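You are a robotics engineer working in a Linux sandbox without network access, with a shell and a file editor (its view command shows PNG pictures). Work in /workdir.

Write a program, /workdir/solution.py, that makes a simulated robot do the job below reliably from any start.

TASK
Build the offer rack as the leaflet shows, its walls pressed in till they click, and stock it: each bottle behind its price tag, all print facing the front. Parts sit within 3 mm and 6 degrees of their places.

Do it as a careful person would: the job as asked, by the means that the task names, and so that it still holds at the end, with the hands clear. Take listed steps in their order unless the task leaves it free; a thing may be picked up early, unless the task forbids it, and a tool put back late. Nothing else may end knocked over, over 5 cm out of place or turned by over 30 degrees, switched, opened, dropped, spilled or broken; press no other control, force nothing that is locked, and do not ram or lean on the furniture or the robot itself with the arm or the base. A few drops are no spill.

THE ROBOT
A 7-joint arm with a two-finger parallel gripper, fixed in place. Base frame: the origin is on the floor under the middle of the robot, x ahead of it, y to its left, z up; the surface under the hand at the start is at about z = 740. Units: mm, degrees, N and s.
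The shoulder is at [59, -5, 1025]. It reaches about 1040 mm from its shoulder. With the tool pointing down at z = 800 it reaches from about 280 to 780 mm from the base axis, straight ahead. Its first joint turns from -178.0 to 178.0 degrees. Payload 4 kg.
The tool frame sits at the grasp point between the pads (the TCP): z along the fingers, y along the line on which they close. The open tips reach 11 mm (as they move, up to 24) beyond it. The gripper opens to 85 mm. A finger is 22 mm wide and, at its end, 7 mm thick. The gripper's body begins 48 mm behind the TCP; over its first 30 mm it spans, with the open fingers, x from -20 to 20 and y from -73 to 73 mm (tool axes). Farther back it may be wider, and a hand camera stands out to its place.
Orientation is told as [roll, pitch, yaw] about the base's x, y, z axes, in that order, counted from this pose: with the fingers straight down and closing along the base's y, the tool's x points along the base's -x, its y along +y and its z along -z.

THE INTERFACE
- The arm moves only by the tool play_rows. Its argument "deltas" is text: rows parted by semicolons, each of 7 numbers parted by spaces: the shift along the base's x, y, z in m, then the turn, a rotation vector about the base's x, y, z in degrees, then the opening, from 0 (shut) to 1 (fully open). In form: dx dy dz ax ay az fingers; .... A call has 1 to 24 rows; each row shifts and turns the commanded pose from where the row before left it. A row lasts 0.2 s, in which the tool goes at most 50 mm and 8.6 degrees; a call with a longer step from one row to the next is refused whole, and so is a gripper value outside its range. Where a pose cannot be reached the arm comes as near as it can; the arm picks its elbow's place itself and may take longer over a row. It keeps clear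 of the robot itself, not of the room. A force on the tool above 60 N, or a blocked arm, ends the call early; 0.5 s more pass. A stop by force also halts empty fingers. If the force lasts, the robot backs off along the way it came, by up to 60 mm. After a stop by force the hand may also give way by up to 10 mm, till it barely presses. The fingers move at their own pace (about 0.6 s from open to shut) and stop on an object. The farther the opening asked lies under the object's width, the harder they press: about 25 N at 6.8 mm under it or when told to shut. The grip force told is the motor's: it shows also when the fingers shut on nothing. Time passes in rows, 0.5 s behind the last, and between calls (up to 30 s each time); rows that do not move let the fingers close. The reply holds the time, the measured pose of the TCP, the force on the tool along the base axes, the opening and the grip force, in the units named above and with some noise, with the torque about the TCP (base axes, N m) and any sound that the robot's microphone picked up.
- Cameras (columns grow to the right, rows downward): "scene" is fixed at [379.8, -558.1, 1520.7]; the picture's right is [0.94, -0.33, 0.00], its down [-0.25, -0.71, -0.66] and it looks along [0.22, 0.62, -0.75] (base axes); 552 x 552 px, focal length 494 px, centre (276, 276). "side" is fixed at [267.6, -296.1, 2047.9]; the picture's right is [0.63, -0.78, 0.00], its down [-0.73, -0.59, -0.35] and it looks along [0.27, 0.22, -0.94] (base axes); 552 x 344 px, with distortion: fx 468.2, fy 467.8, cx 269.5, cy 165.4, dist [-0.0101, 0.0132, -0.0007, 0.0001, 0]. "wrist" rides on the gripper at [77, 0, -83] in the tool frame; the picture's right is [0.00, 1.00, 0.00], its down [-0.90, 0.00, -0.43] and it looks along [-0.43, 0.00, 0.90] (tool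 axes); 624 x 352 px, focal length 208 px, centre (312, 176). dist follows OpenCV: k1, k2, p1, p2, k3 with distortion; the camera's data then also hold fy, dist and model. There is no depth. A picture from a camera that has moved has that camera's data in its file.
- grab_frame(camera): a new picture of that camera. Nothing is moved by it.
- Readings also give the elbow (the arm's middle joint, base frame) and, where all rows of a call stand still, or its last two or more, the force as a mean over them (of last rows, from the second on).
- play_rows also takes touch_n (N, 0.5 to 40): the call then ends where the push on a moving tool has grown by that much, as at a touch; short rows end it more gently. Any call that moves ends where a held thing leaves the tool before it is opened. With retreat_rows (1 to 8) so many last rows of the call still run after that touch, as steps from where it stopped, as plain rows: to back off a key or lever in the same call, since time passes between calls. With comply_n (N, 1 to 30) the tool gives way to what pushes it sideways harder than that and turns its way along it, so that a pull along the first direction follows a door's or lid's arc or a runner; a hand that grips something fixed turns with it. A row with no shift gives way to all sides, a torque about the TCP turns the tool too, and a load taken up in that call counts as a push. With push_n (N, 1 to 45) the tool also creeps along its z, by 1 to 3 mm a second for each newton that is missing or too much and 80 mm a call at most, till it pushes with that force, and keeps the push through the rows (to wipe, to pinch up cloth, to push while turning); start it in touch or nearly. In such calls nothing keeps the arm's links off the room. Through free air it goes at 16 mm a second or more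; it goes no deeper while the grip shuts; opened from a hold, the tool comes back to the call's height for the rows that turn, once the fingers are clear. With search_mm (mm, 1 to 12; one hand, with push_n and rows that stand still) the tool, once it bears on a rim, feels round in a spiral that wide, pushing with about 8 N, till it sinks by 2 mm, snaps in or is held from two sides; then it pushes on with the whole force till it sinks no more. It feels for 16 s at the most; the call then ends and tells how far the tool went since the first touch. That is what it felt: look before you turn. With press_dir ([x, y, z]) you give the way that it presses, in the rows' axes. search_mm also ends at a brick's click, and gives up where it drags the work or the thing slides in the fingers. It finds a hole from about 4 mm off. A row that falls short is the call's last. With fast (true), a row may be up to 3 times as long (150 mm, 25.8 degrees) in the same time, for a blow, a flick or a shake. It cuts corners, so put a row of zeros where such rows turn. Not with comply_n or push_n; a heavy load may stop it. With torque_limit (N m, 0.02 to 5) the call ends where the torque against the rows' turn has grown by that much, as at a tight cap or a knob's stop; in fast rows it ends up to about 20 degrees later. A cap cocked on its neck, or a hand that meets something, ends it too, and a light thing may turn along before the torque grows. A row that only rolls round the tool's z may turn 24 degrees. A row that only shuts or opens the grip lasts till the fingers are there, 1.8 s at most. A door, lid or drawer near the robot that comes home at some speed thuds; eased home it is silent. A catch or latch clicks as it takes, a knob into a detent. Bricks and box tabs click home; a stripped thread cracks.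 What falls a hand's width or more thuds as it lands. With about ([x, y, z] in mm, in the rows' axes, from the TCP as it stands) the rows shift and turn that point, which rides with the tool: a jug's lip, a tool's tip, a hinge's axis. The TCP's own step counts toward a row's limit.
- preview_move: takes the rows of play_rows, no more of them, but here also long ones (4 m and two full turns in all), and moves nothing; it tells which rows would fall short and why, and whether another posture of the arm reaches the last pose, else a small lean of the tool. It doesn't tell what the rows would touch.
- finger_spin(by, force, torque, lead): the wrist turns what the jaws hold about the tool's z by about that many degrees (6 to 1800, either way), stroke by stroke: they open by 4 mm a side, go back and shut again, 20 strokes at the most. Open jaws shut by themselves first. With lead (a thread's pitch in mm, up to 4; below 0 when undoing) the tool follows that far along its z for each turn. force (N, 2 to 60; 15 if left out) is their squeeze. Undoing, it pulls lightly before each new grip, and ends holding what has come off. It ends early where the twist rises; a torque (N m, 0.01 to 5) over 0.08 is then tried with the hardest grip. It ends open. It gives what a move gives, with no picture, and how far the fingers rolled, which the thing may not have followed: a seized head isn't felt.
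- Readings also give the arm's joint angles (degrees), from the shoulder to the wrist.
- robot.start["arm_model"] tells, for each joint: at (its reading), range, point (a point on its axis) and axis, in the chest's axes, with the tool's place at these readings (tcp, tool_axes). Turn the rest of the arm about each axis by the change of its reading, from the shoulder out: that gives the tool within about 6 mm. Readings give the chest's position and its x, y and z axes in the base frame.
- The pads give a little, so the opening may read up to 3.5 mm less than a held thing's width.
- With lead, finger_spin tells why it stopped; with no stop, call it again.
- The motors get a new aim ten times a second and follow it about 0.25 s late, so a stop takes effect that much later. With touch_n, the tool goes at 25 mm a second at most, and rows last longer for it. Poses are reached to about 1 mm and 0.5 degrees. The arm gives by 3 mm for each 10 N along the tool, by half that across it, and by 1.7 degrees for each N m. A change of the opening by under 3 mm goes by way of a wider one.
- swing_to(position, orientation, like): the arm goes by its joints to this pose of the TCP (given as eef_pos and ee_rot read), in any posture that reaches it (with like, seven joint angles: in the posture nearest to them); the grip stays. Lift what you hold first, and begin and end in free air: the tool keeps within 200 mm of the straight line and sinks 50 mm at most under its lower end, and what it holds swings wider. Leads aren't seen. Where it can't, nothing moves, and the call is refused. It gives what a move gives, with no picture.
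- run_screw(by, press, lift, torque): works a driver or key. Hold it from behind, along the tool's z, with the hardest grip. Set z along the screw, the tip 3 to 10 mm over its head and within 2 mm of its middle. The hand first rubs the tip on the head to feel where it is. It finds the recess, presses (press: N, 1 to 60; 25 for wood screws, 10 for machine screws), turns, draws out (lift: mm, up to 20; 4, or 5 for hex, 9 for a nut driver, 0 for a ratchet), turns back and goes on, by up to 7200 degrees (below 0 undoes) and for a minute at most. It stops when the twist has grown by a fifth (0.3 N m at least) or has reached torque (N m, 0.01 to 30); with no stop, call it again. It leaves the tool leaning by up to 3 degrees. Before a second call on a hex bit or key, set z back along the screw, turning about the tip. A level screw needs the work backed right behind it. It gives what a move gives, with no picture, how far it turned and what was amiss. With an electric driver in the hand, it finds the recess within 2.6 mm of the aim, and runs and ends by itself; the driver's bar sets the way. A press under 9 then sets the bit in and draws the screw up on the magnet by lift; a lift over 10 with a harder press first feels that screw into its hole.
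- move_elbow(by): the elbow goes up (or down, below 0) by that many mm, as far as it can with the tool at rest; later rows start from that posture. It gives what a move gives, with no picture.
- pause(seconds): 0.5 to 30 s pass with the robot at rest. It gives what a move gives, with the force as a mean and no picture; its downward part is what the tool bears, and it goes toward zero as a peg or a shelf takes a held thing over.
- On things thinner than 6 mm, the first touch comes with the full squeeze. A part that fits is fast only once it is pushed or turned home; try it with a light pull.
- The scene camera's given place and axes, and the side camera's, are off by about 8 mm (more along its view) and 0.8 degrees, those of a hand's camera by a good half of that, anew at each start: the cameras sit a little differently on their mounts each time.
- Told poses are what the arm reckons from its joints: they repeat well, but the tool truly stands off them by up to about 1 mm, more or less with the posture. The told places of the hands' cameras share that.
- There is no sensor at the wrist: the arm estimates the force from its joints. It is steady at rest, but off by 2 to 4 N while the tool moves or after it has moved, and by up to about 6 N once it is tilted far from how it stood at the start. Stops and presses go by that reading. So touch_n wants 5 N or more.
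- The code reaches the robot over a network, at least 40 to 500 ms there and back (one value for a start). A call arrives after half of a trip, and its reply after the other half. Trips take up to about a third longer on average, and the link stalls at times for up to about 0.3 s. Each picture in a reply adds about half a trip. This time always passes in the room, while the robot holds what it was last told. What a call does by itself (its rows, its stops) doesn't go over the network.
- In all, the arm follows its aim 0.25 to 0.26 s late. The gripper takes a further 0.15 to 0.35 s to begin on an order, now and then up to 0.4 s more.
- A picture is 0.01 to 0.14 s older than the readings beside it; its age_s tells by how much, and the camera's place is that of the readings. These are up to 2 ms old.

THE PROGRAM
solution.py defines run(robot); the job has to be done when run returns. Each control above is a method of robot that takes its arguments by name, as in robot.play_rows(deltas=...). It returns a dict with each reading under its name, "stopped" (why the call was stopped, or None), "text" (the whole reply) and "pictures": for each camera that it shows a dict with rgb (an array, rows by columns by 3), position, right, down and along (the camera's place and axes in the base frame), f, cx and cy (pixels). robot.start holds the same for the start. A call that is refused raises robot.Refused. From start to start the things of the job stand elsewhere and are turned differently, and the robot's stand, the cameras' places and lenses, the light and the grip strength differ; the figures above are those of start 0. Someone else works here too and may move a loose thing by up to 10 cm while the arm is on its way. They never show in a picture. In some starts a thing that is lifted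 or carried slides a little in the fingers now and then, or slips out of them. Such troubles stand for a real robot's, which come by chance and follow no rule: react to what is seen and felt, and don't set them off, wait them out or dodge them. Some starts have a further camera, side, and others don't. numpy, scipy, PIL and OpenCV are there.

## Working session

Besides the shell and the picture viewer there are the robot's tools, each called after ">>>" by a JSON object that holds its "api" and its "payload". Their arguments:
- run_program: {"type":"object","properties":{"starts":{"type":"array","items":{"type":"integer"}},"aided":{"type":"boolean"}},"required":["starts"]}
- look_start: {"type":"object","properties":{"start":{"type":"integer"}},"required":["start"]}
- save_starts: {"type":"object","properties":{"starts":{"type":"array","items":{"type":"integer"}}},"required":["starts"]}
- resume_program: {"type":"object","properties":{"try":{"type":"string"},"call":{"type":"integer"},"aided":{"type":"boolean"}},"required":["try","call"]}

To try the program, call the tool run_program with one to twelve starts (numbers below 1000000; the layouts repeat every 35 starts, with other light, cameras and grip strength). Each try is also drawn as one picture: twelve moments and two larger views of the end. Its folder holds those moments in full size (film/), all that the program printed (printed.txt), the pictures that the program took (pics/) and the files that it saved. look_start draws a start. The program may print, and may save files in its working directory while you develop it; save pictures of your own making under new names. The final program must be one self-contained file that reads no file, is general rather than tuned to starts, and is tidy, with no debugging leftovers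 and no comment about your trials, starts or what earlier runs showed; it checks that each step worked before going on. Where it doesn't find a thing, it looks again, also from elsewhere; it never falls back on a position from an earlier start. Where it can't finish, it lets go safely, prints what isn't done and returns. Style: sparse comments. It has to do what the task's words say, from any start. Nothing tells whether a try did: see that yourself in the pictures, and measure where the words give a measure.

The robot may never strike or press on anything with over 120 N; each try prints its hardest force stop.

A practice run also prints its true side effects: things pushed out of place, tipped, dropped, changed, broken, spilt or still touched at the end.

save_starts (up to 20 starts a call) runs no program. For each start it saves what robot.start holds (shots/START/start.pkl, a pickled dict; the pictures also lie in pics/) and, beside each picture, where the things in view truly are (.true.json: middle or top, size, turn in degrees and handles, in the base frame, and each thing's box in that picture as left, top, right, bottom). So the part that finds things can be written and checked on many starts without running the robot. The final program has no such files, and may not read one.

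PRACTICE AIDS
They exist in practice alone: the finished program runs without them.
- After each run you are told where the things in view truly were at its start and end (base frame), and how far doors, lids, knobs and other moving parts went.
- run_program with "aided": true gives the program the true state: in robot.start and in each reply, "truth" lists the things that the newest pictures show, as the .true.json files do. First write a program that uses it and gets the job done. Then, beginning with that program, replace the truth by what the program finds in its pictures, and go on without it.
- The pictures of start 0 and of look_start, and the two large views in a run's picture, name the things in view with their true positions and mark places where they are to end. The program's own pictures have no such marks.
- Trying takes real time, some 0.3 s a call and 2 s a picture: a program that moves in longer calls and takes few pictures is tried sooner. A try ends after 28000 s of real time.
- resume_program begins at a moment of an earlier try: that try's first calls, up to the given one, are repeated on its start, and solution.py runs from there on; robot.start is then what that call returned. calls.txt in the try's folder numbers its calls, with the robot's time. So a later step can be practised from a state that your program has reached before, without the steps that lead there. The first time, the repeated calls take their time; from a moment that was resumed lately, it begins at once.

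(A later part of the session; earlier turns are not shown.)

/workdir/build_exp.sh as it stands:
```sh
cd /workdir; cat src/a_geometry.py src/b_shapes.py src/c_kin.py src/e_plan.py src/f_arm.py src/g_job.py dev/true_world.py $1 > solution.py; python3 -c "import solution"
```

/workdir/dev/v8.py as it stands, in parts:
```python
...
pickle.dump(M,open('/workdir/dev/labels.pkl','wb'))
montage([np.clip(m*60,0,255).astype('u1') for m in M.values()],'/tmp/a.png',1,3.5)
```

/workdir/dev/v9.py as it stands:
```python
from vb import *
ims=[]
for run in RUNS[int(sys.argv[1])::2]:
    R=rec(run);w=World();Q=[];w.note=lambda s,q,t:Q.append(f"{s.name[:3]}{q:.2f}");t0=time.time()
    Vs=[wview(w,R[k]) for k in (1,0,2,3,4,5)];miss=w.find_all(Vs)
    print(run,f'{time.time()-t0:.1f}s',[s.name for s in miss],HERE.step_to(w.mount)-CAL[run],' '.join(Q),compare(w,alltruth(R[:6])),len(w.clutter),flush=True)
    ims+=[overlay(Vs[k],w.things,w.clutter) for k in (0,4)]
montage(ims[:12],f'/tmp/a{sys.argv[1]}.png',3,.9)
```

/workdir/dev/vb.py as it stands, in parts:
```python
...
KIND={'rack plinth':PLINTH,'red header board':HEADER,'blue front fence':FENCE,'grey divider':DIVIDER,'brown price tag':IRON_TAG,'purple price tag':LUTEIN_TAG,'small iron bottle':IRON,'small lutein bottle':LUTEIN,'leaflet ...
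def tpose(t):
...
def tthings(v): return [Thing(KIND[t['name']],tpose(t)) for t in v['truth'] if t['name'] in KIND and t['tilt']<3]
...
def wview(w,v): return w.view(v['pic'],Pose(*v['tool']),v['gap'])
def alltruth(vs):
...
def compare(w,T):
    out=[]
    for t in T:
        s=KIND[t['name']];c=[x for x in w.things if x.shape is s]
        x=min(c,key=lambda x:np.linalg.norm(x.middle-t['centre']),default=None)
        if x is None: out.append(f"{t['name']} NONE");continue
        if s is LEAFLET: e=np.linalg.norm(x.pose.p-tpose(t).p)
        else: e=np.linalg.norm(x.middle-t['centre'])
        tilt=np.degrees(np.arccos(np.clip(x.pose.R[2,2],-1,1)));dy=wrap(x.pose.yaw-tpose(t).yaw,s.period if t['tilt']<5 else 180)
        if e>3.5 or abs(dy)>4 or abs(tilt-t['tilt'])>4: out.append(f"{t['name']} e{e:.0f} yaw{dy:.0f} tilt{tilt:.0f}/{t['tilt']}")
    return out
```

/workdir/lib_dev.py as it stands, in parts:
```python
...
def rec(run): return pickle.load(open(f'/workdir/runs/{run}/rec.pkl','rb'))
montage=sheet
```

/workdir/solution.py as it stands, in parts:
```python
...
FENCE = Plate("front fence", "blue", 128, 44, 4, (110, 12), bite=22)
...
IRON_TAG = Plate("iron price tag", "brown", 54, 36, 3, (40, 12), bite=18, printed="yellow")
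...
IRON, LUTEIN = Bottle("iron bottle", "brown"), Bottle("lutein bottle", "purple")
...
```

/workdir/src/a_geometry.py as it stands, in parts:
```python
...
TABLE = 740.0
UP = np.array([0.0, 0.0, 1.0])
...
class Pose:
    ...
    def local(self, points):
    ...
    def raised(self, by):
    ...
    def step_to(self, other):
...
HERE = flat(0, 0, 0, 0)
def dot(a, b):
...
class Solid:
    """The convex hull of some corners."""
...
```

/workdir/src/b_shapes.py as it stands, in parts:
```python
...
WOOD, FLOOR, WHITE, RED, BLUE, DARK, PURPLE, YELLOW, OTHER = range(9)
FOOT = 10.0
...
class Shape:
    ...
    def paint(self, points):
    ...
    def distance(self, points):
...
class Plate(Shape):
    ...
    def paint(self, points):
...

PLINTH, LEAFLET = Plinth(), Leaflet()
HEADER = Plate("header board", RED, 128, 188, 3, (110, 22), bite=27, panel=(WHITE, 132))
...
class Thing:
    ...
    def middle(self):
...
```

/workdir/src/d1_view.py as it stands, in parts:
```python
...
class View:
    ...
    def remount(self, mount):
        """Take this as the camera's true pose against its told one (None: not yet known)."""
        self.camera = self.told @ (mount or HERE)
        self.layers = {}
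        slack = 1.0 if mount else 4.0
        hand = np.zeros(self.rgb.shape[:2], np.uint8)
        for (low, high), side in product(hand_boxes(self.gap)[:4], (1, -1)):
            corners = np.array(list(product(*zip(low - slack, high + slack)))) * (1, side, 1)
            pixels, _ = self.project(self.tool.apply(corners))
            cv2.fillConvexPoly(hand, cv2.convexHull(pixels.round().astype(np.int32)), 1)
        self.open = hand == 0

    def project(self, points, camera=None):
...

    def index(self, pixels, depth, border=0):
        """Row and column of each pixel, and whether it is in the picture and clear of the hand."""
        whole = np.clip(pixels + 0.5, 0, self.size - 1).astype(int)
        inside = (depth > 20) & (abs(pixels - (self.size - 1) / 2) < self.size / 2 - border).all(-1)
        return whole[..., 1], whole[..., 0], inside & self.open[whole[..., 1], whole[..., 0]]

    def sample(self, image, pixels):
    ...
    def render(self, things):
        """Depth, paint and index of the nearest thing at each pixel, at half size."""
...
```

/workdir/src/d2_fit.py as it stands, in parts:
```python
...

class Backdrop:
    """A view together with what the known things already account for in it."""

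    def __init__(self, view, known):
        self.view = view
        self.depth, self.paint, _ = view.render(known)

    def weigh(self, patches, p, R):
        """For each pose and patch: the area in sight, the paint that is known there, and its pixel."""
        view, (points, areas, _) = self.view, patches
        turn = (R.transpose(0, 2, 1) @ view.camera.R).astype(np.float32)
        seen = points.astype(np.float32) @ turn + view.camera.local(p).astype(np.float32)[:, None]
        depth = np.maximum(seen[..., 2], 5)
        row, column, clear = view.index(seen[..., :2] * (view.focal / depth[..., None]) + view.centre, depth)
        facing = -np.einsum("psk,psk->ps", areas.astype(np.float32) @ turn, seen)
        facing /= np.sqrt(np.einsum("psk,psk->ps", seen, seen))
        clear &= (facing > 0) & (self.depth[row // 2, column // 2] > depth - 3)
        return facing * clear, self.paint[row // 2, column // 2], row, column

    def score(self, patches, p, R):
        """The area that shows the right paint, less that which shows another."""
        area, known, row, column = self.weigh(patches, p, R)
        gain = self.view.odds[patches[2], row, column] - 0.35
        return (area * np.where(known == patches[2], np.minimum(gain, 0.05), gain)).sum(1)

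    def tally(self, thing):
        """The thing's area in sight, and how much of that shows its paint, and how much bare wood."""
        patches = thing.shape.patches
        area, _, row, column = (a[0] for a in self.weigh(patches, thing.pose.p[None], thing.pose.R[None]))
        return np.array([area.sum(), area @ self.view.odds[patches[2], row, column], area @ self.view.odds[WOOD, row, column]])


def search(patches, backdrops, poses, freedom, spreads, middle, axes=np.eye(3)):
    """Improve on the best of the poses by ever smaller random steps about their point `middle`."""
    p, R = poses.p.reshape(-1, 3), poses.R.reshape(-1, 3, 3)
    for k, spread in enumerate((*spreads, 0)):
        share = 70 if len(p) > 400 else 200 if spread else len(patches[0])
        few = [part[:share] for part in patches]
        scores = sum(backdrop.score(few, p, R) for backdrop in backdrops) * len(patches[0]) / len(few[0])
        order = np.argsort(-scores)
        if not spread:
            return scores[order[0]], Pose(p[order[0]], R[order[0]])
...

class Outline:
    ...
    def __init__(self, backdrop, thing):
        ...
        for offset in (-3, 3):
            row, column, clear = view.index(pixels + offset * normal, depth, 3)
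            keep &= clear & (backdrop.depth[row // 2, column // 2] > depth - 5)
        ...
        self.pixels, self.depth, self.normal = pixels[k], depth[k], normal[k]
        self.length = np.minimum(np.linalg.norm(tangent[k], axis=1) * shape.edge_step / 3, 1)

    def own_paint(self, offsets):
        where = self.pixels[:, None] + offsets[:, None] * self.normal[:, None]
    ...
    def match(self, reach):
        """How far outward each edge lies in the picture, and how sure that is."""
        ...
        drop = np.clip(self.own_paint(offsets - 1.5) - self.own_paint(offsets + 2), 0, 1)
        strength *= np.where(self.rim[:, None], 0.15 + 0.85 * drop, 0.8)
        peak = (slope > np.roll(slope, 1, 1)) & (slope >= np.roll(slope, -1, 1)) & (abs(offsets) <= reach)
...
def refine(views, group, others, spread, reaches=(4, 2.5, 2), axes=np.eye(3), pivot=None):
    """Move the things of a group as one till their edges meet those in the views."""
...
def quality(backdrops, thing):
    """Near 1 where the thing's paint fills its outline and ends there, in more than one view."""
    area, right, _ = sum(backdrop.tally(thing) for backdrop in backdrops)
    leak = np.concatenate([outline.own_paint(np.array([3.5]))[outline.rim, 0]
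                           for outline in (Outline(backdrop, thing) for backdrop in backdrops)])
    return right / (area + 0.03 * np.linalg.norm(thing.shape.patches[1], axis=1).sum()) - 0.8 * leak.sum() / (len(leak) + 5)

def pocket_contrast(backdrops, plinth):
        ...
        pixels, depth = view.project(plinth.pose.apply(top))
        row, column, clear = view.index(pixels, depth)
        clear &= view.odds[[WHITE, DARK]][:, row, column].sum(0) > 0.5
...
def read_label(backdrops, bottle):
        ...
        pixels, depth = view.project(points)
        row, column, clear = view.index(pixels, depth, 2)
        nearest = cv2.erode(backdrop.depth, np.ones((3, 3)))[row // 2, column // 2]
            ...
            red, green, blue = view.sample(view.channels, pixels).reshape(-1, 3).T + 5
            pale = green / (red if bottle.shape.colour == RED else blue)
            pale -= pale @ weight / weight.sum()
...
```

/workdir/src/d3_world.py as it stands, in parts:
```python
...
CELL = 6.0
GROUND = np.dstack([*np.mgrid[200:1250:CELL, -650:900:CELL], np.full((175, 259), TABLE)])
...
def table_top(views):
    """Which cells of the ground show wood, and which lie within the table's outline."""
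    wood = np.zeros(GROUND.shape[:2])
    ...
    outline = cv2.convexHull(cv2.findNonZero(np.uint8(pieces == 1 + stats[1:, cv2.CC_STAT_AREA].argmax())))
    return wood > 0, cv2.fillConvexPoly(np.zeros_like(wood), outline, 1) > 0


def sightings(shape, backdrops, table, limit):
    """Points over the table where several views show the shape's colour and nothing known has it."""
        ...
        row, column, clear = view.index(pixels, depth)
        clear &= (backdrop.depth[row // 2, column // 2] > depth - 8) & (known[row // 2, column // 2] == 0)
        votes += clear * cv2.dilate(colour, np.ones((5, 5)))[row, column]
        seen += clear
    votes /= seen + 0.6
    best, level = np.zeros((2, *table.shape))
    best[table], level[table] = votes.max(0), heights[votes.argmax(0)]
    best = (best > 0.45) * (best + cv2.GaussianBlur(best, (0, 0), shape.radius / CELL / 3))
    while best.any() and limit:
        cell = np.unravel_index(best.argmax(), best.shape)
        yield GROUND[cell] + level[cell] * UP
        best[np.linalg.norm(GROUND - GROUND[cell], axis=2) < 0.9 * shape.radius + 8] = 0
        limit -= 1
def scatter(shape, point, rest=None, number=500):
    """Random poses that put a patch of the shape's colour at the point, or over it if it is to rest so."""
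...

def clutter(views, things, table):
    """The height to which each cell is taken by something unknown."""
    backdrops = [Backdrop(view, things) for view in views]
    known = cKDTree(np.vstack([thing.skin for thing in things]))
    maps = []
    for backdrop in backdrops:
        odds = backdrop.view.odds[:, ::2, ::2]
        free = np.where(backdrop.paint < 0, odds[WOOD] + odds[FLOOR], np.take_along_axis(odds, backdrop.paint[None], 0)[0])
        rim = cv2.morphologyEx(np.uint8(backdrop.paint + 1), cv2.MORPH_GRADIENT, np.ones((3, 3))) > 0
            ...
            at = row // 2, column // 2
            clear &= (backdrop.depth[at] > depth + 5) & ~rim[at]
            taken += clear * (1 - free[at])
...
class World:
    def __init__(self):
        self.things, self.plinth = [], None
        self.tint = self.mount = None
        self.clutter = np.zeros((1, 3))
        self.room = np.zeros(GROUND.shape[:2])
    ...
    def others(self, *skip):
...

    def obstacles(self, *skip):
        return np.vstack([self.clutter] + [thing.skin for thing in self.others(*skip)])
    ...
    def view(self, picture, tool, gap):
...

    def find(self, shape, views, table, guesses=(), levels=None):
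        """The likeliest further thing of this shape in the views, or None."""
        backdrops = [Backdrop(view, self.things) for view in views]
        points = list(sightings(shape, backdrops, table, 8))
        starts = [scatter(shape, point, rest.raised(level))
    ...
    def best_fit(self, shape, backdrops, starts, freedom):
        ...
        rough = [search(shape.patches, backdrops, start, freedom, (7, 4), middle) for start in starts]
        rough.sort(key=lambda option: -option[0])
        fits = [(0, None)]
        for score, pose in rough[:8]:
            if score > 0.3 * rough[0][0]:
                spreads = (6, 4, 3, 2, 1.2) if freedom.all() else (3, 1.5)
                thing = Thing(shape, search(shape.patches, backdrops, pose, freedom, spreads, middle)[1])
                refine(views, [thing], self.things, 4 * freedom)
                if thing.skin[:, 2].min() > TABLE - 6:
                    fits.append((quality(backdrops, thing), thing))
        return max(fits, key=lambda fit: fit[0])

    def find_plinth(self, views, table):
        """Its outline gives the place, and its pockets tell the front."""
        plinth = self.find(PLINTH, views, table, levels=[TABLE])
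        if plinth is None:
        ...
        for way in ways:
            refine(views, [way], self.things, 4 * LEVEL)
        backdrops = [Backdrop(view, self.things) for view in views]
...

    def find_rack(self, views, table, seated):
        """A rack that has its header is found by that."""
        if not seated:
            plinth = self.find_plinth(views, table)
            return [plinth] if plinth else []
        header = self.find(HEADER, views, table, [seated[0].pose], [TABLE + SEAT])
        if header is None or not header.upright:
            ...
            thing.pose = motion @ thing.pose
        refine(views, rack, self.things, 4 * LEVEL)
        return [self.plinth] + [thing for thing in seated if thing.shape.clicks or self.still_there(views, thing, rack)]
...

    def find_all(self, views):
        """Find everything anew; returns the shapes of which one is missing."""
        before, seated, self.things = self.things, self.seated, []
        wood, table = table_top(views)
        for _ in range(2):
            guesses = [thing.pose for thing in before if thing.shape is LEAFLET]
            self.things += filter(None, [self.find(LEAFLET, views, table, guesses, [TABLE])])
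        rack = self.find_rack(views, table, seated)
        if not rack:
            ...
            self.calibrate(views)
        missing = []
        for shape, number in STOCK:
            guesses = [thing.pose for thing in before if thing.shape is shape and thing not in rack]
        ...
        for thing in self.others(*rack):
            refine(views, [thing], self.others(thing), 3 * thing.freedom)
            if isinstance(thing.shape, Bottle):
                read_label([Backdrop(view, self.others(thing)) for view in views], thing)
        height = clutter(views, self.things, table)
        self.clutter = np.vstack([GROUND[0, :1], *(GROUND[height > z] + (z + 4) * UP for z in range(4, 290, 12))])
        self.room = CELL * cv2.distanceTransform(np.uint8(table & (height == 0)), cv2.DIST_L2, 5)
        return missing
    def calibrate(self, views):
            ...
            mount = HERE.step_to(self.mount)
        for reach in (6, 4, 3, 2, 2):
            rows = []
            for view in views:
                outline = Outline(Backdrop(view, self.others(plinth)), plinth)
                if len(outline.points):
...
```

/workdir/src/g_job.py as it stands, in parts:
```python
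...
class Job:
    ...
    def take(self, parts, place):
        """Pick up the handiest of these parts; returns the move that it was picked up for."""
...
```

```bash
cd /workdir && python - <<'EOF'
s=open('src/d2_fit.py').read()
i=s.index('class Backdrop');j=s.index('def search(')
s=s[:i]+'''class Backdrop:
    """A view together with what the known things already account for in it."""

    def __init__(self, view, known):
        self.view = view
        self.depth, self.paint, _ = view.render(known)

    @cached_property
    def sight(self):
        """How deep the view is clear at each pixel."""
        return (cv2.resize(self.depth, self.view.size, interpolation=cv2.INTER_NEAREST) * np.where(self.view.open, 1, -1)).ravel() + 3

    @cached_property
    def gain(self):
        """What each pixel says for a new thing of each paint."""
        known = cv2.resize(self.paint, self.view.size, interpolation=cv2.INTER_NEAREST) == np.arange(OTHER + 1)[:, None, None]
        return np.minimum(self.view.odds - 0.35, np.float32(1) - known * np.float32(0.95)).ravel()

    def weigh(self, patches, p, R):
        """For each pose and patch: the area in sight, and the pixel's number."""
        view, (points, areas, _) = self.view, patches
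        lens = np.r_[np.c_[view.focal * np.eye(2), view.centre + 0.5], [UP]] @ view.camera.R.T
        to_picture = np.concatenate([lens @ R, ((p - view.camera.p) @ lens.T)[..., None]], 2).astype(np.float32)
        column, row, depth = to_picture.transpose(1, 0, 2) @ np.c_[points, np.ones(len(points))].T.astype(np.float32)
        eye = np.einsum("pi,pij->pj", view.camera.p - p, R)
        eye = np.c_[eye, -np.ones(len(p))] / np.linalg.norm(eye - points.mean(0), axis=1)[:, None]
        facing = eye.astype(np.float32) @ np.c_[areas, dot(areas, points)].T.astype(np.float32)
        depth = np.maximum(depth, 0.1)
        column, row = (np.clip(a / depth, 0, size - 1).astype(np.int32) for a, size in zip((column, row), view.size.tolist()))
        pixel = row * int(view.size[0]) + column
        return np.maximum(facing, 0) * (self.sight.take(pixel) > depth), pixel

    def score(self, patches, p, R):
        """The area that shows the right paint, less that which shows another."""
        area, pixel = self.weigh(patches, p, R)
        return np.einsum("ps,ps->p", area, self.gain.take(pixel + (patches[2] * len(self.sight)).astype(np.int32)))

    def tally(self, thing):
        """The thing's area in sight, and how much of that shows its paint, and how much bare wood."""
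        patches, odds = thing.shape.patches, self.view.odds.reshape(OTHER + 1, -1)
        area, pixel = (a[0] for a in self.weigh(patches, thing.pose.p[None], thing.pose.R[None]))
        return np.array([area.sum(), area @ odds[patches[2], pixel], area @ odds[WOOD, pixel]])


'''+s[j:]
s=s.replace('''    def own_paint(self''','''    def leak(self):
        """Just outside the outline: how far each pixel is from what should lie behind the thing."""
        row, column, _ = self.view.index(self.pixels + 3 * self.normal, self.depth)
        odds, k = self.view.odds[:, row, column], np.arange(len(row))
        behind = np.where(self.behind < 0, 1 - odds[self.paint, k], odds[self.behind, k] + odds[WOOD] * (self.behind != WOOD))
        return 1 - behind[self.rim]

    def own_paint(self''')
s=s.replace("        self.length = np.minimum","        self.behind = backdrop.paint[row[k] // 2, column[k] // 2]\n        self.length = np.minimum")
s=s.replace('''np.concatenate([outline.own_paint(np.array([3.5]))[outline.rim, 0]
                           for outline in (Outline(backdrop, thing) for backdrop in backdrops)])''','np.concatenate([Outline(backdrop, thing).leak() for backdrop in backdrops])')
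s=s.replace("np.where(self.rim[:, None], 0.15 + 0.85 * drop, 0.8)","np.where(self.rim[:, None], 0.15 + 0.85 * drop, 0.8 * (reach < 3.5))")
s=s.replace("pale = green / (red if bottle.shape.colour == RED else blue)","pale = np.minimum(green / np.maximum(red, blue), 1)")
s=s.replace("- 0.8 * leak.sum() / (len(leak) + 5)","- 0.8 * (leak.sum() + 2) / (len(leak) + 4)")
open('src/d2_fit.py','w').write(s)

s=open('src/d1_view.py').read()
s=s.replace("        self.open = hand == 0\n","        self.open = np.pad(hand[1:-1, 1:-1] == 0, 1)\n")
s=s.replace('''    def index(self, pixels, depth, border=0):''','''    def index(self, pixels, depth):''')
s=s.replace('''        whole = np.clip(pixels + 0.5, 0, self.size - 1).astype(int)
        inside = (depth > 20) & (abs(pixels - (self.size - 1) / 2) < self.size / 2 - border).all(-1)
        return whole[..., 1], whole[..., 0], inside & self.open[whole[..., 1], whole[..., 0]]
''','''        column, row = (np.clip(pixels[..., k] + 0.5, 0, self.size[k] - 1).astype(int) for k in (0, 1))
        return row, column, self.open[row, column] & (depth > 20)
''')
open('src/d1_view.py','w').write(s)
s=open('src/d2_fit.py').read().replace("depth, 3)","depth)").replace("view.index(pixels, depth, 2)","view.index(pixels, depth)")
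open('src/d2_fit.py','w').write(s)

s=open('src/b_shapes.py').read()
s=s.replace('''PLINTH, LEAFLET = ''','''class Table(Shape):
    name, colour = "table", WOOD

    def __init__(self, outline):
        self.solids = Solid(np.vstack([outline - 0.5 * UP, outline - 20 * UP])),


PLINTH, LEAFLET = ''')
open('src/b_shapes.py','w').write(s)

s=open('src/d3_world.py').read()
s=s.replace('''    """Which cells of the ground show wood, and which lie within the table's outline."""''','''    """The table, and which cells of the ground it covers."""''')
s=s.replace('''    return wood > 0, cv2.fillConvexPoly(np.zeros_like(wood), outline, 1) > 0
''','''    outline = cv2.approxPolyDP(outline, 1, True)
    table = Thing(Table(GROUND[outline[:, 0, 1], outline[:, 0, 0]]), HERE)
    return table, cv2.fillConvexPoly(np.zeros_like(wood), outline, 1) > 0
''')
s=s.replace("        self.tint = self.mount = None\n","        self.tint = self.mount = self.table = self.top = None\n")
s=s.replace("    def obstacles(self",'''    def scene(self, *skip):
        return [self.table, *self.others(*skip)]

    def backdrops(self, views, *skip):
        return [Backdrop(view, self.scene(*skip)) for view in views]

    def obstacles(self''')
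s=s.replace("[Backdrop(view, self.things) for view in views]","self.backdrops(views)").replace("[Backdrop(view, self.others(thing)) for view in views]","self.backdrops(views, thing)")
s=s.replace("[thing], self.things,","[thing], self.scene(),").replace("[way], self.things,","[way], self.scene(),").replace("rack, self.things,","rack, self.scene(),").replace("[thing], self.others(thing),","[thing], self.scene(thing),").replace("Backdrop(view, self.others(plinth))","Backdrop(view, self.scene(plinth))")
s=s.replace("views, table, guesses","views, guesses").replace("views, table, levels","views, levels").replace("views, table, [seated","views, [seated").replace("(self, views, table)","(self, views)").replace("views, table, seated","views, seated").replace("find_plinth(views, table)","find_plinth(views)").replace("sightings(shape, backdrops, table, 8)","sightings(shape, backdrops, self.top, 12)")
s=s.replace("clutter(views, self.things, table)","clutter(self.backdrops(views), self.obstacles_known(), self.top)").replace("np.uint8(table & (height == 0))","np.uint8(self.top & (height == 0))")
s=s.replace("self.obstacles_known()","np.vstack([thing.skin for thing in self.things])")
s=s.replace('''def clutter(views, things, table):
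    """The height to which each cell is taken by something unknown."""
    backdrops = [Backdrop(view, things) for view in views]
    known = cKDTree(np.vstack([thing.skin for thing in things]))
''','''def clutter(backdrops, known, table):
    """The height to which each cell is taken by something unknown."""
    known = cKDTree(known)
''')
s=s.replace("np.where(backdrop.paint < 0, odds[WOOD] + odds[FLOOR], np.take_along_axis(odds, backdrop.paint[None], 0)[0])","odds[WOOD] + odds[FLOOR] + (backdrop.paint > WOOD) * np.take_along_axis(odds, backdrop.paint[None], 0)[0]")
s=s.replace("backdrop.depth[at] > depth + 5","backdrop.depth[at] > depth + 2")
s=s.replace('''        wood, table = table_top(views)
        for _ in range(2):
            guesses = [thing.pose for thing in before if thing.shape is LEAFLET]
            self.things += filter(None, [self.find(LEAFLET, views, guesses, [TABLE])])
''','''        self.table, self.top = table_top(views)
        leaflets = [thing.pose for thing in before if thing.shape is LEAFLET]
        self.things += filter(None, [self.find(LEAFLET, views, leaflets, [TABLE])])
''')
s=s.replace('''        missing = []
''','''        self.things += filter(None, [self.find(LEAFLET, views, leaflets, [TABLE])])
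        missing = []
''')
s=s.replace("                if thing.skin[:, 2].min() > TABLE - 6:\n","                if self.could_be(thing):\n")
s=s.replace('''    def find_plinth''','''    def could_be(self, thing):
        """It rests on something and reaches into nothing."""
        skin = thing.skin
        gaps = [other.shape.distance(other.pose.local(skin)).min() for other in self.things if other is not self.plinth]
        gaps += [skin[:, 2].min() - TABLE]
        if self.plinth in self.things:
            gap = PLINTH.distance(self.plinth.pose.local(skin)).min()
            gaps += [gap if gap > 0 else min(gap + FOOT, 0)]
        return -6 < min(gaps) < 7

    def find_plinth''')
s=s.replace("for reach in (6, 4, 3, 2, 2):","for reach in (9, 7, 5, 4, 3, 2, 2):")
s=s.replace("    best = (best > 0.45) * (best + cv2.GaussianBlur(best, (0, 0), shape.radius / CELL / 3))\n","    own, wide = (cv2.GaussianBlur(best, (0, 0), shape.radius / CELL * share) for share in (0.25, 1.0))\n    best = (best > 0.45) * (1.5 + 0.5 * best + own - 1.3 * wide)\n")
s=s.replace("< 0.9 * shape.radius + 8]","< 0.55 * shape.radius + 12]")
s=s.replace('''        rough.sort(key=lambda option: -option[0])
        fits = [(0, None)]
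        for score, pose in rough[:8]:
            if score > 0.3 * rough[0][0]:
''','''        rough.sort(key=lambda option: -option[0])
        fits, tried = [(0, None)], []
        for score, pose in rough:
            steps = [pose.step_to(other) for other in tried]
            fresh = all(np.linalg.norm(step[:3]) > 8 or np.linalg.norm(step[3:]) > 20 for step in steps)
            if fresh and score > 0.2 * rough[0][0] and len(tried) < 14:
                tried.append(pose)
''')
open('src/d3_world.py','w').write(s)
s=open('dev/vb.py').read().replace("if e>3.5 or abs(dy)>4 or","if e>4.5 or abs(dy)>6 or");open('dev/vb.py','w').write(s)
EOF
cd dev && export OMP_NUM_THREADS=1 && (python v9.py 0 > /tmp/o0 2>&1 & python v9.py 1 > /tmp/o1 2>&1; wait; cat /tmp/o0 /tmp/o1)
```

```text
Traceback (most recent call last):
  File "/workdir/dev/v9.py", line 6, in <module>
    print(run,f'{time.time()-t0:.1f}s',[s.name for s in miss],HERE.step_to(w.mount)-CAL[run],' '.join(Q),compare(w,alltruth(R[:6])),len(w.clutter),flush=True)
                                                              ~~~~~~~~~~~~^^^^^^^^^
  File "/workdir/src/a_geometry.py", line 65, in step_to
    turn = Rotation.from_matrix(other.R @ self.R.T).as_rotvec(degrees=True)
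                                ^^^^^^^
AttributeError: 'NoneType' object has no attribute 'R'
Traceback (most recent call last):
  File "/workdir/dev/v9.py", line 6, in <module>
    print(run,f'{time.time()-t0:.1f}s',[s.name for s in miss],HERE.step_to(w.mount)-CAL[run],' '.join(Q),compare(w,alltruth(R[:6])),len(w.clutter),flush=True)
                                                              ~~~~~~~~~~~~^^^^^^^^^
  File "/workdir/src/a_geometry.py", line 65, in step_to
    turn = Rotation.from_matrix(other.R @ self.R.T).as_rotvec(degrees=True)
                                ^^^^^^^
AttributeError: 'NoneType' object has no attribute 'R'
```

```bash
cd /workdir/dev && cat > p2.py <<'EOF'
from vb import *
R=rec('010_start103');w=World();w.note=lambda s,q,t:print(s.name,round(q,2),t and t.pose.p);Vs=[wview(w,R[k]) for k in (1,0,2,3,4,5)]
w.find_all(Vs)
w.things=[t for t in tthings(R[4]) if t.shape is LEAFLET];th=[t for t in tthings(R[1]) if t.shape is PLINTH][0];print(th.pose.p,w.things[0].pose.p)
B=w.backdrops(Vs);print([b.tally(th) for b in B],[Outline(b,th).leak().mean() for b in B],quality(B,th),w.could_be(th));print(np.array(list(sightings(PLINTH,B,w.top,12))))
EOF
OMP_NUM_THREADS=1 python p2.py
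```

```text
leaflet 0.81 [773.22 324.77 740.  ]
plinth 0 None
[413. 231. 740.] [772.87 326.41 741.  ]
[array([24491.29, 23933.81,   228.84], dtype=float32), array([23292.51, 22778.5 ,   124.09], dtype=float32), array([2108.84, 1929.13,    1.48], dtype=float32), array([0., 0., 0.], dtype=float32), array([11749.4 , 11055.41,   204.18], dtype=float32), array([9942.49, 9392.29,   95.26], dtype=float32)] [np.float32(0.019210871), np.float32(0.024769118), np.float32(0.0063942075), np.float32(nan), np.float32(0.022189539), np.float32(0.1887311)] 0.8999380635338378 False
[[ 386.  256.  745.]
 [ 446.  208.  745.]
 [ 944.   94.  745.]
 [ 836. -476.  757.]
 [ 686.   34.  785.]
 [ 458.  286.  770.]
 [ 794. -410.  745.]
 [ 842. -350.  745.]
 [ 362.  184.  745.]
 [ 620.   76.  770.]
 [ 518.  -20.  770.]
 [ 566. -260.  822.]]/workdir/dev/p2.py:5: RuntimeWarning: Mean of empty slice.
  B=w.backdrops(Vs);print([b.tally(th) for b in B],[Outline(b,th).leak().mean() for b in B],quality(B,th),w.could_be(th));print(np.array(list(sightings(PLINTH,B,w.top,12))))
numpy/_core/_methods.py:144: RuntimeWarning: invalid value encountered in divide
  ret = ret.dtype.type(ret / rcount)
```

```bash
cd /workdir && sed -i 's/        gaps += \[skin\[:, 2\].min() - TABLE\]/        gaps += [thing.pose.apply(thing.shape.corners)[:, 2].min() - TABLE]/' src/d3_world.py && cd dev && export OMP_NUM_THREADS=1 && (python v9.py 0 > /tmp/o0 2>&1 & python v9.py 1 > /tmp/o1 2>&1; wait; cat /tmp/o0 /tmp/o1)
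```

```text
010_start101 6.4s [] [ 0.18 -0.19  0.06 -0.   -0.03 -0.  ] lea0.83 pli0.84 lea0.60 hea0.72 lut0.73 lut0.72 iro0.69 iro0.68 fro0.50 div0.81 div0.74 div0.73 lut0.74 iro0.76 [] 14099
010_start103 8.2s [] [-3.73 -0.81  2.33  0.53  0.01  0.24] lea0.81 pli0.88 lea0.52 hea0.61 lut0.56 lut0.45 iro0.45 iro0.54 fro0.56 div0.63 div0.61 div0.53 lut0.60 iro0.53 ['rack plinth e6 yaw-0 tilt0/0', 'brown price tag e6 yaw0 tilt0/0', 'small iron bottle e215 yaw-171 tilt0/0', 'small iron bottle e11 yaw110 tilt0/0', 'purple price tag e5 yaw-1 tilt0/0', 'small lutein bottle e8 yaw122 tilt0/0', 'small lutein bottle e7 yaw133 tilt0/0', 'grey divider e5 yaw-1 tilt0/0', 'grey divider e8 yaw3 tilt0/0', 'grey divider e3 yaw-8 tilt0/0'] 14293
010_start105 5.8s ['iron bottle'] [-0.32 -0.02 -0.17  0.    0.03 -0.03] lea0.71 pli0.90 lea0.16 hea0.69 lut0.66 lut0.66 iro0.73 iro0.31 fro0.72 div0.80 div0.77 div0.68 lut0.71 iro0.43 ['brown price tag e296 yaw-95 tilt121/0', 'small iron bottle e199 yaw-14 tilt0/0'] 7802
010_start107 7.0s [] [ 0.41  0.47  0.48  0.06 -0.02 -0.01] lea0.78 pli0.85 lea0.66 hea0.68 lut0.70 lut0.69 iro0.70 iro0.63 fro0.39 div0.68 div0.66 div0.80 lut0.50 iro0.55 ['small iron bottle e171 yaw-87 tilt0/0'] 12252
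010_start109 6.8s [] [-0.22 -0.57 -0.05 -0.06  0.03 -0.01] lea0.78 pli0.80 lea0.72 hea0.72 lut0.75 lut0.71 iro0.70 iro0.49 fro0.82 div0.75 div0.75 div0.77 lut0.70 iro0.73 ['small iron bottle e226 yaw-18 tilt0/0', 'small lutein bottle e2 yaw-60 tilt0/0'] 12525
010_start111 6.3s [] [ 0.71  1.15  0.4   0.15 -0.06 -0.  ] lea0.80 pli0.75 lea0.53 hea0.67 lut0.76 lut0.64 iro0.70 iro0.46 fro0.75 div0.71 div0.67 div0.76 lut0.74 iro0.63 ['small iron bottle e187 yaw18 tilt0/0', 'small lutein bottle e1 yaw-106 tilt0/0'] 13291
009_start0 6.6s [] [-1.07 -0.31  0.11 -0.05  0.11  0.03] lea0.76 pli0.93 lea0.27 hea0.65 lut0.64 lut0.64 iro0.68 iro0.52 fro0.67 div0.82 div0.78 div0.71 lut0.70 iro0.50 ['small iron bottle e199 yaw-14 tilt0/0'] 8051
009_start24 5.4s [] [ 0.75  0.76 -0.    0.08 -0.1  -0.04] lea0.70 pli0.82 lea0.64 hea0.69 lut0.73 lut0.72 iro0.70 iro0.67 fro0.79 div0.72 div0.73 div0.83 lut0.67 iro0.68 [] 10765
010_start102 6.4s [] [-0.46  0.52  0.49  0.07  0.05 -0.02] lea0.83 pli0.94 lea0.65 hea0.68 lut0.72 lut0.73 iro0.57 iro0.43 fro0.66 div0.77 div0.81 div0.76 lut0.71 iro0.63 ['small iron bottle e578 yaw74 tilt97/0', 'small iron bottle e425 yaw166 tilt97/0', 'small lutein bottle e2 yaw55 tilt0/0'] 12621
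010_start104 5.8s [] [-0.39  0.11  0.49 -0.01  0.06 -0.04] lea0.82 pli0.72 lea0.69 hea0.67 lut0.78 lut0.73 iro0.68 iro0.69 fro0.80 div0.78 div0.76 div0.81 lut0.82 iro0.69 [] 13523
010_start106 5.4s [] [ 0.23 -0.38 -0.17 -0.01 -0.02  0.05] lea0.79 pli0.85 lea0.67 hea0.62 lut0.75 lut0.66 iro0.70 iro0.67 fro0.77 div0.85 div0.82 div0.80 lut0.66 iro0.65 ['brown price tag e530 yaw-152 tilt100/0'] 14066
010_start108 6.6s [] [-0.6   0.02  0.32 -0.    0.07 -0.02] lea0.72 pli0.82 lea0.71 hea0.69 lut0.68 lut0.70 iro0.71 iro0.65 fro0.85 div0.78 div0.77 div0.81 lut0.72 iro0.66 ['small iron bottle e1 yaw62 tilt0/0', 'small lutein bottle e1 yaw35 tilt0/0'] 15025
010_start110 6.7s [] [-0.04 -0.08  0.84  0.09 -0.03 -0.01] lea0.87 pli0.92 lea0.44 hea0.80 lut0.74 lut0.60 iro0.66 iro0.55 fro0.57 div0.73 div0.73 div0.70 lut0.79 iro0.57 ['small iron bottle e2 yaw-81 tilt0/0', 'small iron bottle e196 yaw15 tilt0/0', 'small lutein bottle e3 yaw11 tilt0/0'] 8780
010_start112 6.3s [] [-0.13 -1.35  0.32 -0.1  -0.03  0.  ] lea0.86 pli0.91 lea0.55 hea0.59 lut0.77 lut0.70 iro0.65 iro0.66 fro0.75 div0.85 div0.83 div0.80 lut0.69 iro0.59 ['small lutein bottle e2 yaw50 tilt0/0'] 11976
009_start19 6.0s [] [-0.58  0.19  0.16  0.06  0.05  0.02] lea0.66 pli0.87 lea0.34 hea0.79 lut0.74 lut0.71 iro0.67 iro0.66 fro0.69 div0.82 div0.80 div0.78 lut0.78 iro0.61 [] 13881
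```

```bash
cd /workdir/dev && cat > p2.py <<'EOF'
from vb import *
for run,shape in (('010_start102',IRON),('010_start109',IRON),('010_start106',IRON_TAG)):
    R=rec(run);w=World();Vs=[wview(w,R[k]) for k in (1,0,2,3,4,5)]
    w.find_all(Vs)
    order=[s for s,n in STOCK];w.things=[t for t in w.things if t.shape not in order[order.index(shape):]]
    B=w.backdrops(Vs);S=np.array(list(sightings(shape,B,w.top,40)));print(run,len(S))
    for t in alltruth(R[:6]):
        if KIND[t['name']] is shape:
            th=Thing(shape,tpose(t));d=np.hypot(*(S[:,:2]-th.pose.p[:2]).T);k=d.argmin()
            sc=lambda p:sum(b.score(shape.patches,p.p[None],p.R[None]) for b in B)
            r=search(shape.patches,B,scatter(shape,S[k],HERE.raised(TABLE)),LEVEL,(7,4),shape.height/2*UP)
            print(' ',th.pose.p,'seed',k,d[k].round(),'q',quality(B,th).round(2),w.could_be(th),sc(th.pose),r[0],r[1].p)
    print(S[:12].astype(int).tolist())
EOF
OMP_NUM_THREADS=1 python p2.py
```

```text
010_start102 40
  [529. 109. 740.] seed 22 16.0 q 0.69 True [5193.53] 5268.494 [528.37 109.67 740.  ]
  [653.   7. 740.] seed 19 15.0 q 0.7 True [7627.04] 7838.4463 [653.06   7.59 740.  ]
[[812, 178, 802], [782, 382, 802], [428, 22, 745], [422, 52, 745], [842, -500, 770], [824, 346, 844], [806, 448, 844], [788, 196, 785], [512, -20, 770], [836, -320, 844], [836, -470, 770], [848, -350, 822]]
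010_start109 40
  [461. 163. 740.] seed 15 15.0 q 0.67 True [4752.5] 4758.5356 [461.53 163.86 740.  ]
  [688. 159. 740.] seed 12 12.0 q 0.67 True [5954.85] 6593.8174 [688.99 160.02 740.  ]
[[794, 154, 802], [800, -308, 785], [422, 4, 770], [776, 346, 802], [416, 34, 770], [800, 124, 802], [800, 406, 844], [788, -446, 770], [794, -278, 822], [818, 304, 844], [800, -590, 785], [674, 154, 822]]
010_start106 40
  [345. 112. 740.] seed 9 19.0 q 0.53 True [689.44] 699.8626 [345.7  111.15 740.  ]
[[782, 298, 802], [812, 496, 785], [800, -374, 770], [884, -458, 757], [338, 94, 770], [830, -566, 757], [794, -338, 802], [680, 532, 757], [620, 172, 757], [350, 130, 770], [866, -434, 785], [446, 64, 757]]
```

```bash
cd /workdir && python - <<'EOF'
s=open('src/d3_world.py').read()
s=s.replace("votes /= seen + 0.6","votes /= seen + 1.5")
s=s.replace("(best > 0.45) * (1.5 + 0.5 * best + own - 1.3 * wide)","(best > 0.42) * (1 + best + own - wide)")
s=s.replace("> depth - 8) &","> depth - 3) &").replace("self.top, 12)","self.top, 20)")
s=s.replace("        return -6 < min(gaps) < 7","        return -6 < min(gaps) < 7 and self.table.shape.distance(np.r_[thing.middle[:2], TABLE - 10]) < -6")
open('src/d3_world.py','w').write(s)
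EOF
cd dev && export OMP_NUM_THREADS=1 && (python v9.py 0 > /tmp/o0 2>&1 & python v9.py 1 > /tmp/o1 2>&1; wait; cat /tmp/o0 /tmp/o1)
```

```text
010_start101 9.5s [] [ 0.18 -0.19  0.06 -0.   -0.03 -0.  ] lea0.83 pli0.84 lea0.69 hea0.72 lut0.73 lut0.73 iro0.69 iro0.68 fro0.50 div0.81 div0.74 div0.74 lut0.74 iro0.76 [] 14099
010_start103 12.1s [] [-3.72 -0.77  2.34  0.53  0.01  0.24] lea0.81 pli0.90 lea0.50 hea0.56 lut0.58 lut0.46 iro0.53 iro0.45 fro0.57 div0.65 div0.56 div0.61 lut0.62 iro0.42 ['rack plinth e6 yaw-0 tilt0/0', 'brown price tag e368 yaw4 tilt103/0', 'small iron bottle e8 yaw96 tilt0/0', 'small iron bottle e11 yaw159 tilt0/0', 'purple price tag e6 yaw-0 tilt0/0', 'small lutein bottle e8 yaw-169 tilt0/0', 'small lutein bottle e6 yaw19 tilt2/0', 'grey divider e5 yaw-1 tilt0/0', 'grey divider e7 yaw-3 tilt0/0', 'grey divider e6 yaw1 tilt0/0'] 13206
010_start105 9.2s ['iron price tag'] [-0.32 -0.01 -0.17  0.    0.03 -0.02] lea0.72 pli0.90 lea0.00 hea0.69 lut0.67 lut0.65 iro0.73 iro0.68 fro0.72 div0.80 div0.77 div0.68 lut0.70 iro0.34 ['brown price tag NONE'] 7737
010_start107 11.3s [] [ 0.4   0.47  0.48  0.06 -0.02 -0.01] lea0.77 pli0.86 lea0.64 hea0.68 lut0.70 lut0.68 iro0.70 iro0.65 fro0.39 div0.67 div0.66 div0.80 lut0.61 iro0.55 [] 11557
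010_start109 11.0s [] [-0.22 -0.57 -0.05 -0.06  0.03 -0.01] lea0.74 pli0.80 lea0.72 hea0.72 lut0.76 lut0.71 iro0.69 iro0.66 fro0.82 div0.75 div0.77 div0.76 lut0.70 iro0.74 ['small iron bottle e2 yaw-40 tilt0/0', 'small lutein bottle e2 yaw-61 tilt0/0'] 11748
010_start111 10.5s [] [ 0.71  1.15  0.4   0.15 -0.06 -0.  ] lea0.80 pli0.76 lea0.61 hea0.67 lut0.74 lut0.64 iro0.71 iro0.69 fro0.75 div0.71 div0.67 div0.76 lut0.74 iro0.63 [] 12643
009_start0 9.3s ['iron price tag'] [-1.08 -0.3   0.14 -0.03  0.11  0.02] lea0.75 pli0.93 lea0.00 hea0.66 lut0.66 lut0.65 iro0.69 iro0.67 fro0.67 div0.82 div0.78 div0.71 lut0.70 iro0.38 ['brown price tag NONE'] 7465
009_start24 10.7s [] [ 0.75  0.77 -0.    0.08 -0.1  -0.04] lea0.69 pli0.84 lea0.65 hea0.69 lut0.73 lut0.72 iro0.70 iro0.66 fro0.79 div0.71 div0.72 div0.80 lut0.67 iro0.68 [] 10767
010_start102 8.8s [] [-0.46  0.52  0.49  0.07  0.05 -0.02] lea0.83 pli0.94 lea0.65 hea0.68 lut0.73 lut0.73 iro0.71 iro0.69 fro0.65 div0.77 div0.81 div0.76 lut0.71 iro0.63 ['small iron bottle e1 yaw-87 tilt0/0', 'small lutein bottle e2 yaw-88 tilt0/0'] 11406
010_start104 8.9s [] [-0.39  0.11  0.49 -0.01  0.06 -0.04] lea0.82 pli0.73 lea0.69 hea0.67 lut0.77 lut0.73 iro0.69 iro0.69 fro0.80 div0.78 div0.77 div0.81 lut0.83 iro0.69 [] 13523
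010_start106 10.1s ['iron price tag'] [ 0.23 -0.38 -0.17 -0.01 -0.02  0.05] lea0.79 pli0.85 lea0.68 hea0.62 lut0.76 lut0.66 iro0.70 iro0.66 fro0.77 div0.85 div0.83 div0.80 lut0.70 iro0.33 ['brown price tag NONE', 'purple price tag e1 yaw-180 tilt0/0'] 14227
010_start108 10.5s [] [-0.6   0.02  0.33 -0.    0.07 -0.02] lea0.72 pli0.82 lea0.70 hea0.69 lut0.69 lut0.70 iro0.71 iro0.66 fro0.85 div0.78 div0.77 div0.81 lut0.72 iro0.66 ['small iron bottle e1 yaw-75 tilt0/0', 'small lutein bottle e1 yaw38 tilt0/0'] 12096
010_start110 9.3s [] [-0.04 -0.08  0.84  0.09 -0.03 -0.01] lea0.87 pli0.92 lea0.00 hea0.80 lut0.73 lut0.60 iro0.68 iro0.66 fro0.58 div0.73 div0.72 div0.70 lut0.79 iro0.57 ['small iron bottle e2 yaw-79 tilt0/0', 'small lutein bottle e3 yaw26 tilt0/0'] 9805
010_start112 10.5s [] [-0.13 -1.35  0.32 -0.1  -0.03  0.  ] lea0.85 pli0.91 lea0.67 hea0.58 lut0.77 lut0.70 iro0.67 iro0.64 fro0.75 div0.85 div0.83 div0.80 lut0.68 iro0.60 ['small lutein bottle e2 yaw21 tilt0/0'] 11555
009_start19 10.0s [] [-0.58  0.19  0.16  0.06  0.05  0.02] lea0.71 pli0.87 lea0.22 hea0.79 lut0.74 lut0.72 iro0.68 iro0.67 fro0.69 div0.82 div0.81 div0.77 lut0.78 iro0.61 [] 13881
```

```bash
cd /workdir/dev && cat > p2.py <<'EOF'
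from vb import *
ims=[]
for run,shape in (('010_start105',IRON_TAG),('010_start106',IRON_TAG),('010_start107',FENCE)):
    R=rec(run);w=World();Vs=[wview(w,R[k]) for k in (1,0,2,3,4,5)]
    w.find_all(Vs)
    order=[s for s,n in STOCK];w.things=[t for t in w.things if t.shape not in order[order.index(shape):]]
    B=w.backdrops(Vs);S=np.array(list(sightings(shape,B,w.top,40)));print(run,len(S))
    for t in alltruth(R[:6]):
        if KIND[t['name']] is shape:
            th=Thing(shape,tpose(t));d=np.hypot(*(S[:,:2]-th.pose.p[:2]).T);k=d.argmin();refine(Vs,[th],w.scene(),3*LEVEL)
            print(' ',th.pose.p,'seed',k,d[k].round(),'q',quality(B,th).round(2),w.could_be(th),[(b.tally(th)[:2].astype(int).tolist(),round(float(np.mean(np.r_[Outline(b,th).leak(),0])),2)) for b in B])
R=rec('010_start103');w=World();Vs=[wview(w,R[k]) for k in (1,0,2,3,4,5)];cal=w.calibrate;w.calibrate=lambda v:1/0
try: w.find_all(Vs)
except ZeroDivisionError: pass
print(w.plinth.pose.p,w.plinth.pose.yaw)
for V in Vs:
    o=Outline(Backdrop(V,w.scene(w.plinth)),w.plinth);im=V.rgb.copy()
    if len(o.points):
        d,wt=o.match(9)
        for p,n,a,b in zip(o.pixels[o.rim],o.normal[o.rim],d[o.rim],wt[o.rim]): cv2.line(im,tuple(p.round().astype(int)),tuple((p+a*n).round().astype(int)),(255,0,0) if b>.1 else (0,0,255))
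    ims.append(im)
montage(ims,'/tmp/a.png',3,.9)
EOF
rm -f /tmp/a.png; OMP_NUM_THREADS=1 python p2.py
```

```text
010_start105 40
  [ 474.97 -295.54  740.  ] seed 3 13.0 q 0.51 True [([863, 494], 0.0), ([0, 0], 0.0), ([901, 508], 0.0), ([0, 0], 0.0), ([0, 0], 0.0), ([0, 0], 0.0)]
010_start106 40
  [344.82 112.29 740.  ] seed 8 19.0 q 0.52 True [([510, 111], 0.02), ([1159, 640], 0.0), ([0, 0], 0.0), ([0, 0], 0.0), ([1435, 1003], 0.02), ([0, 0], 0.0)]
010_start107 27
  [468.72 658.69 740.  ] seed 1 26.0 q 0.39 True [([3132, 2275], 0.59), ([430, 321], 0.0), ([0, 0], 0.0), ([3838, 1311], 0.57), ([4891, 3899], 0.31), ([3315, 2625], 0.07)]
[410.3  229.73 740.  ] -88.70988621409923
```

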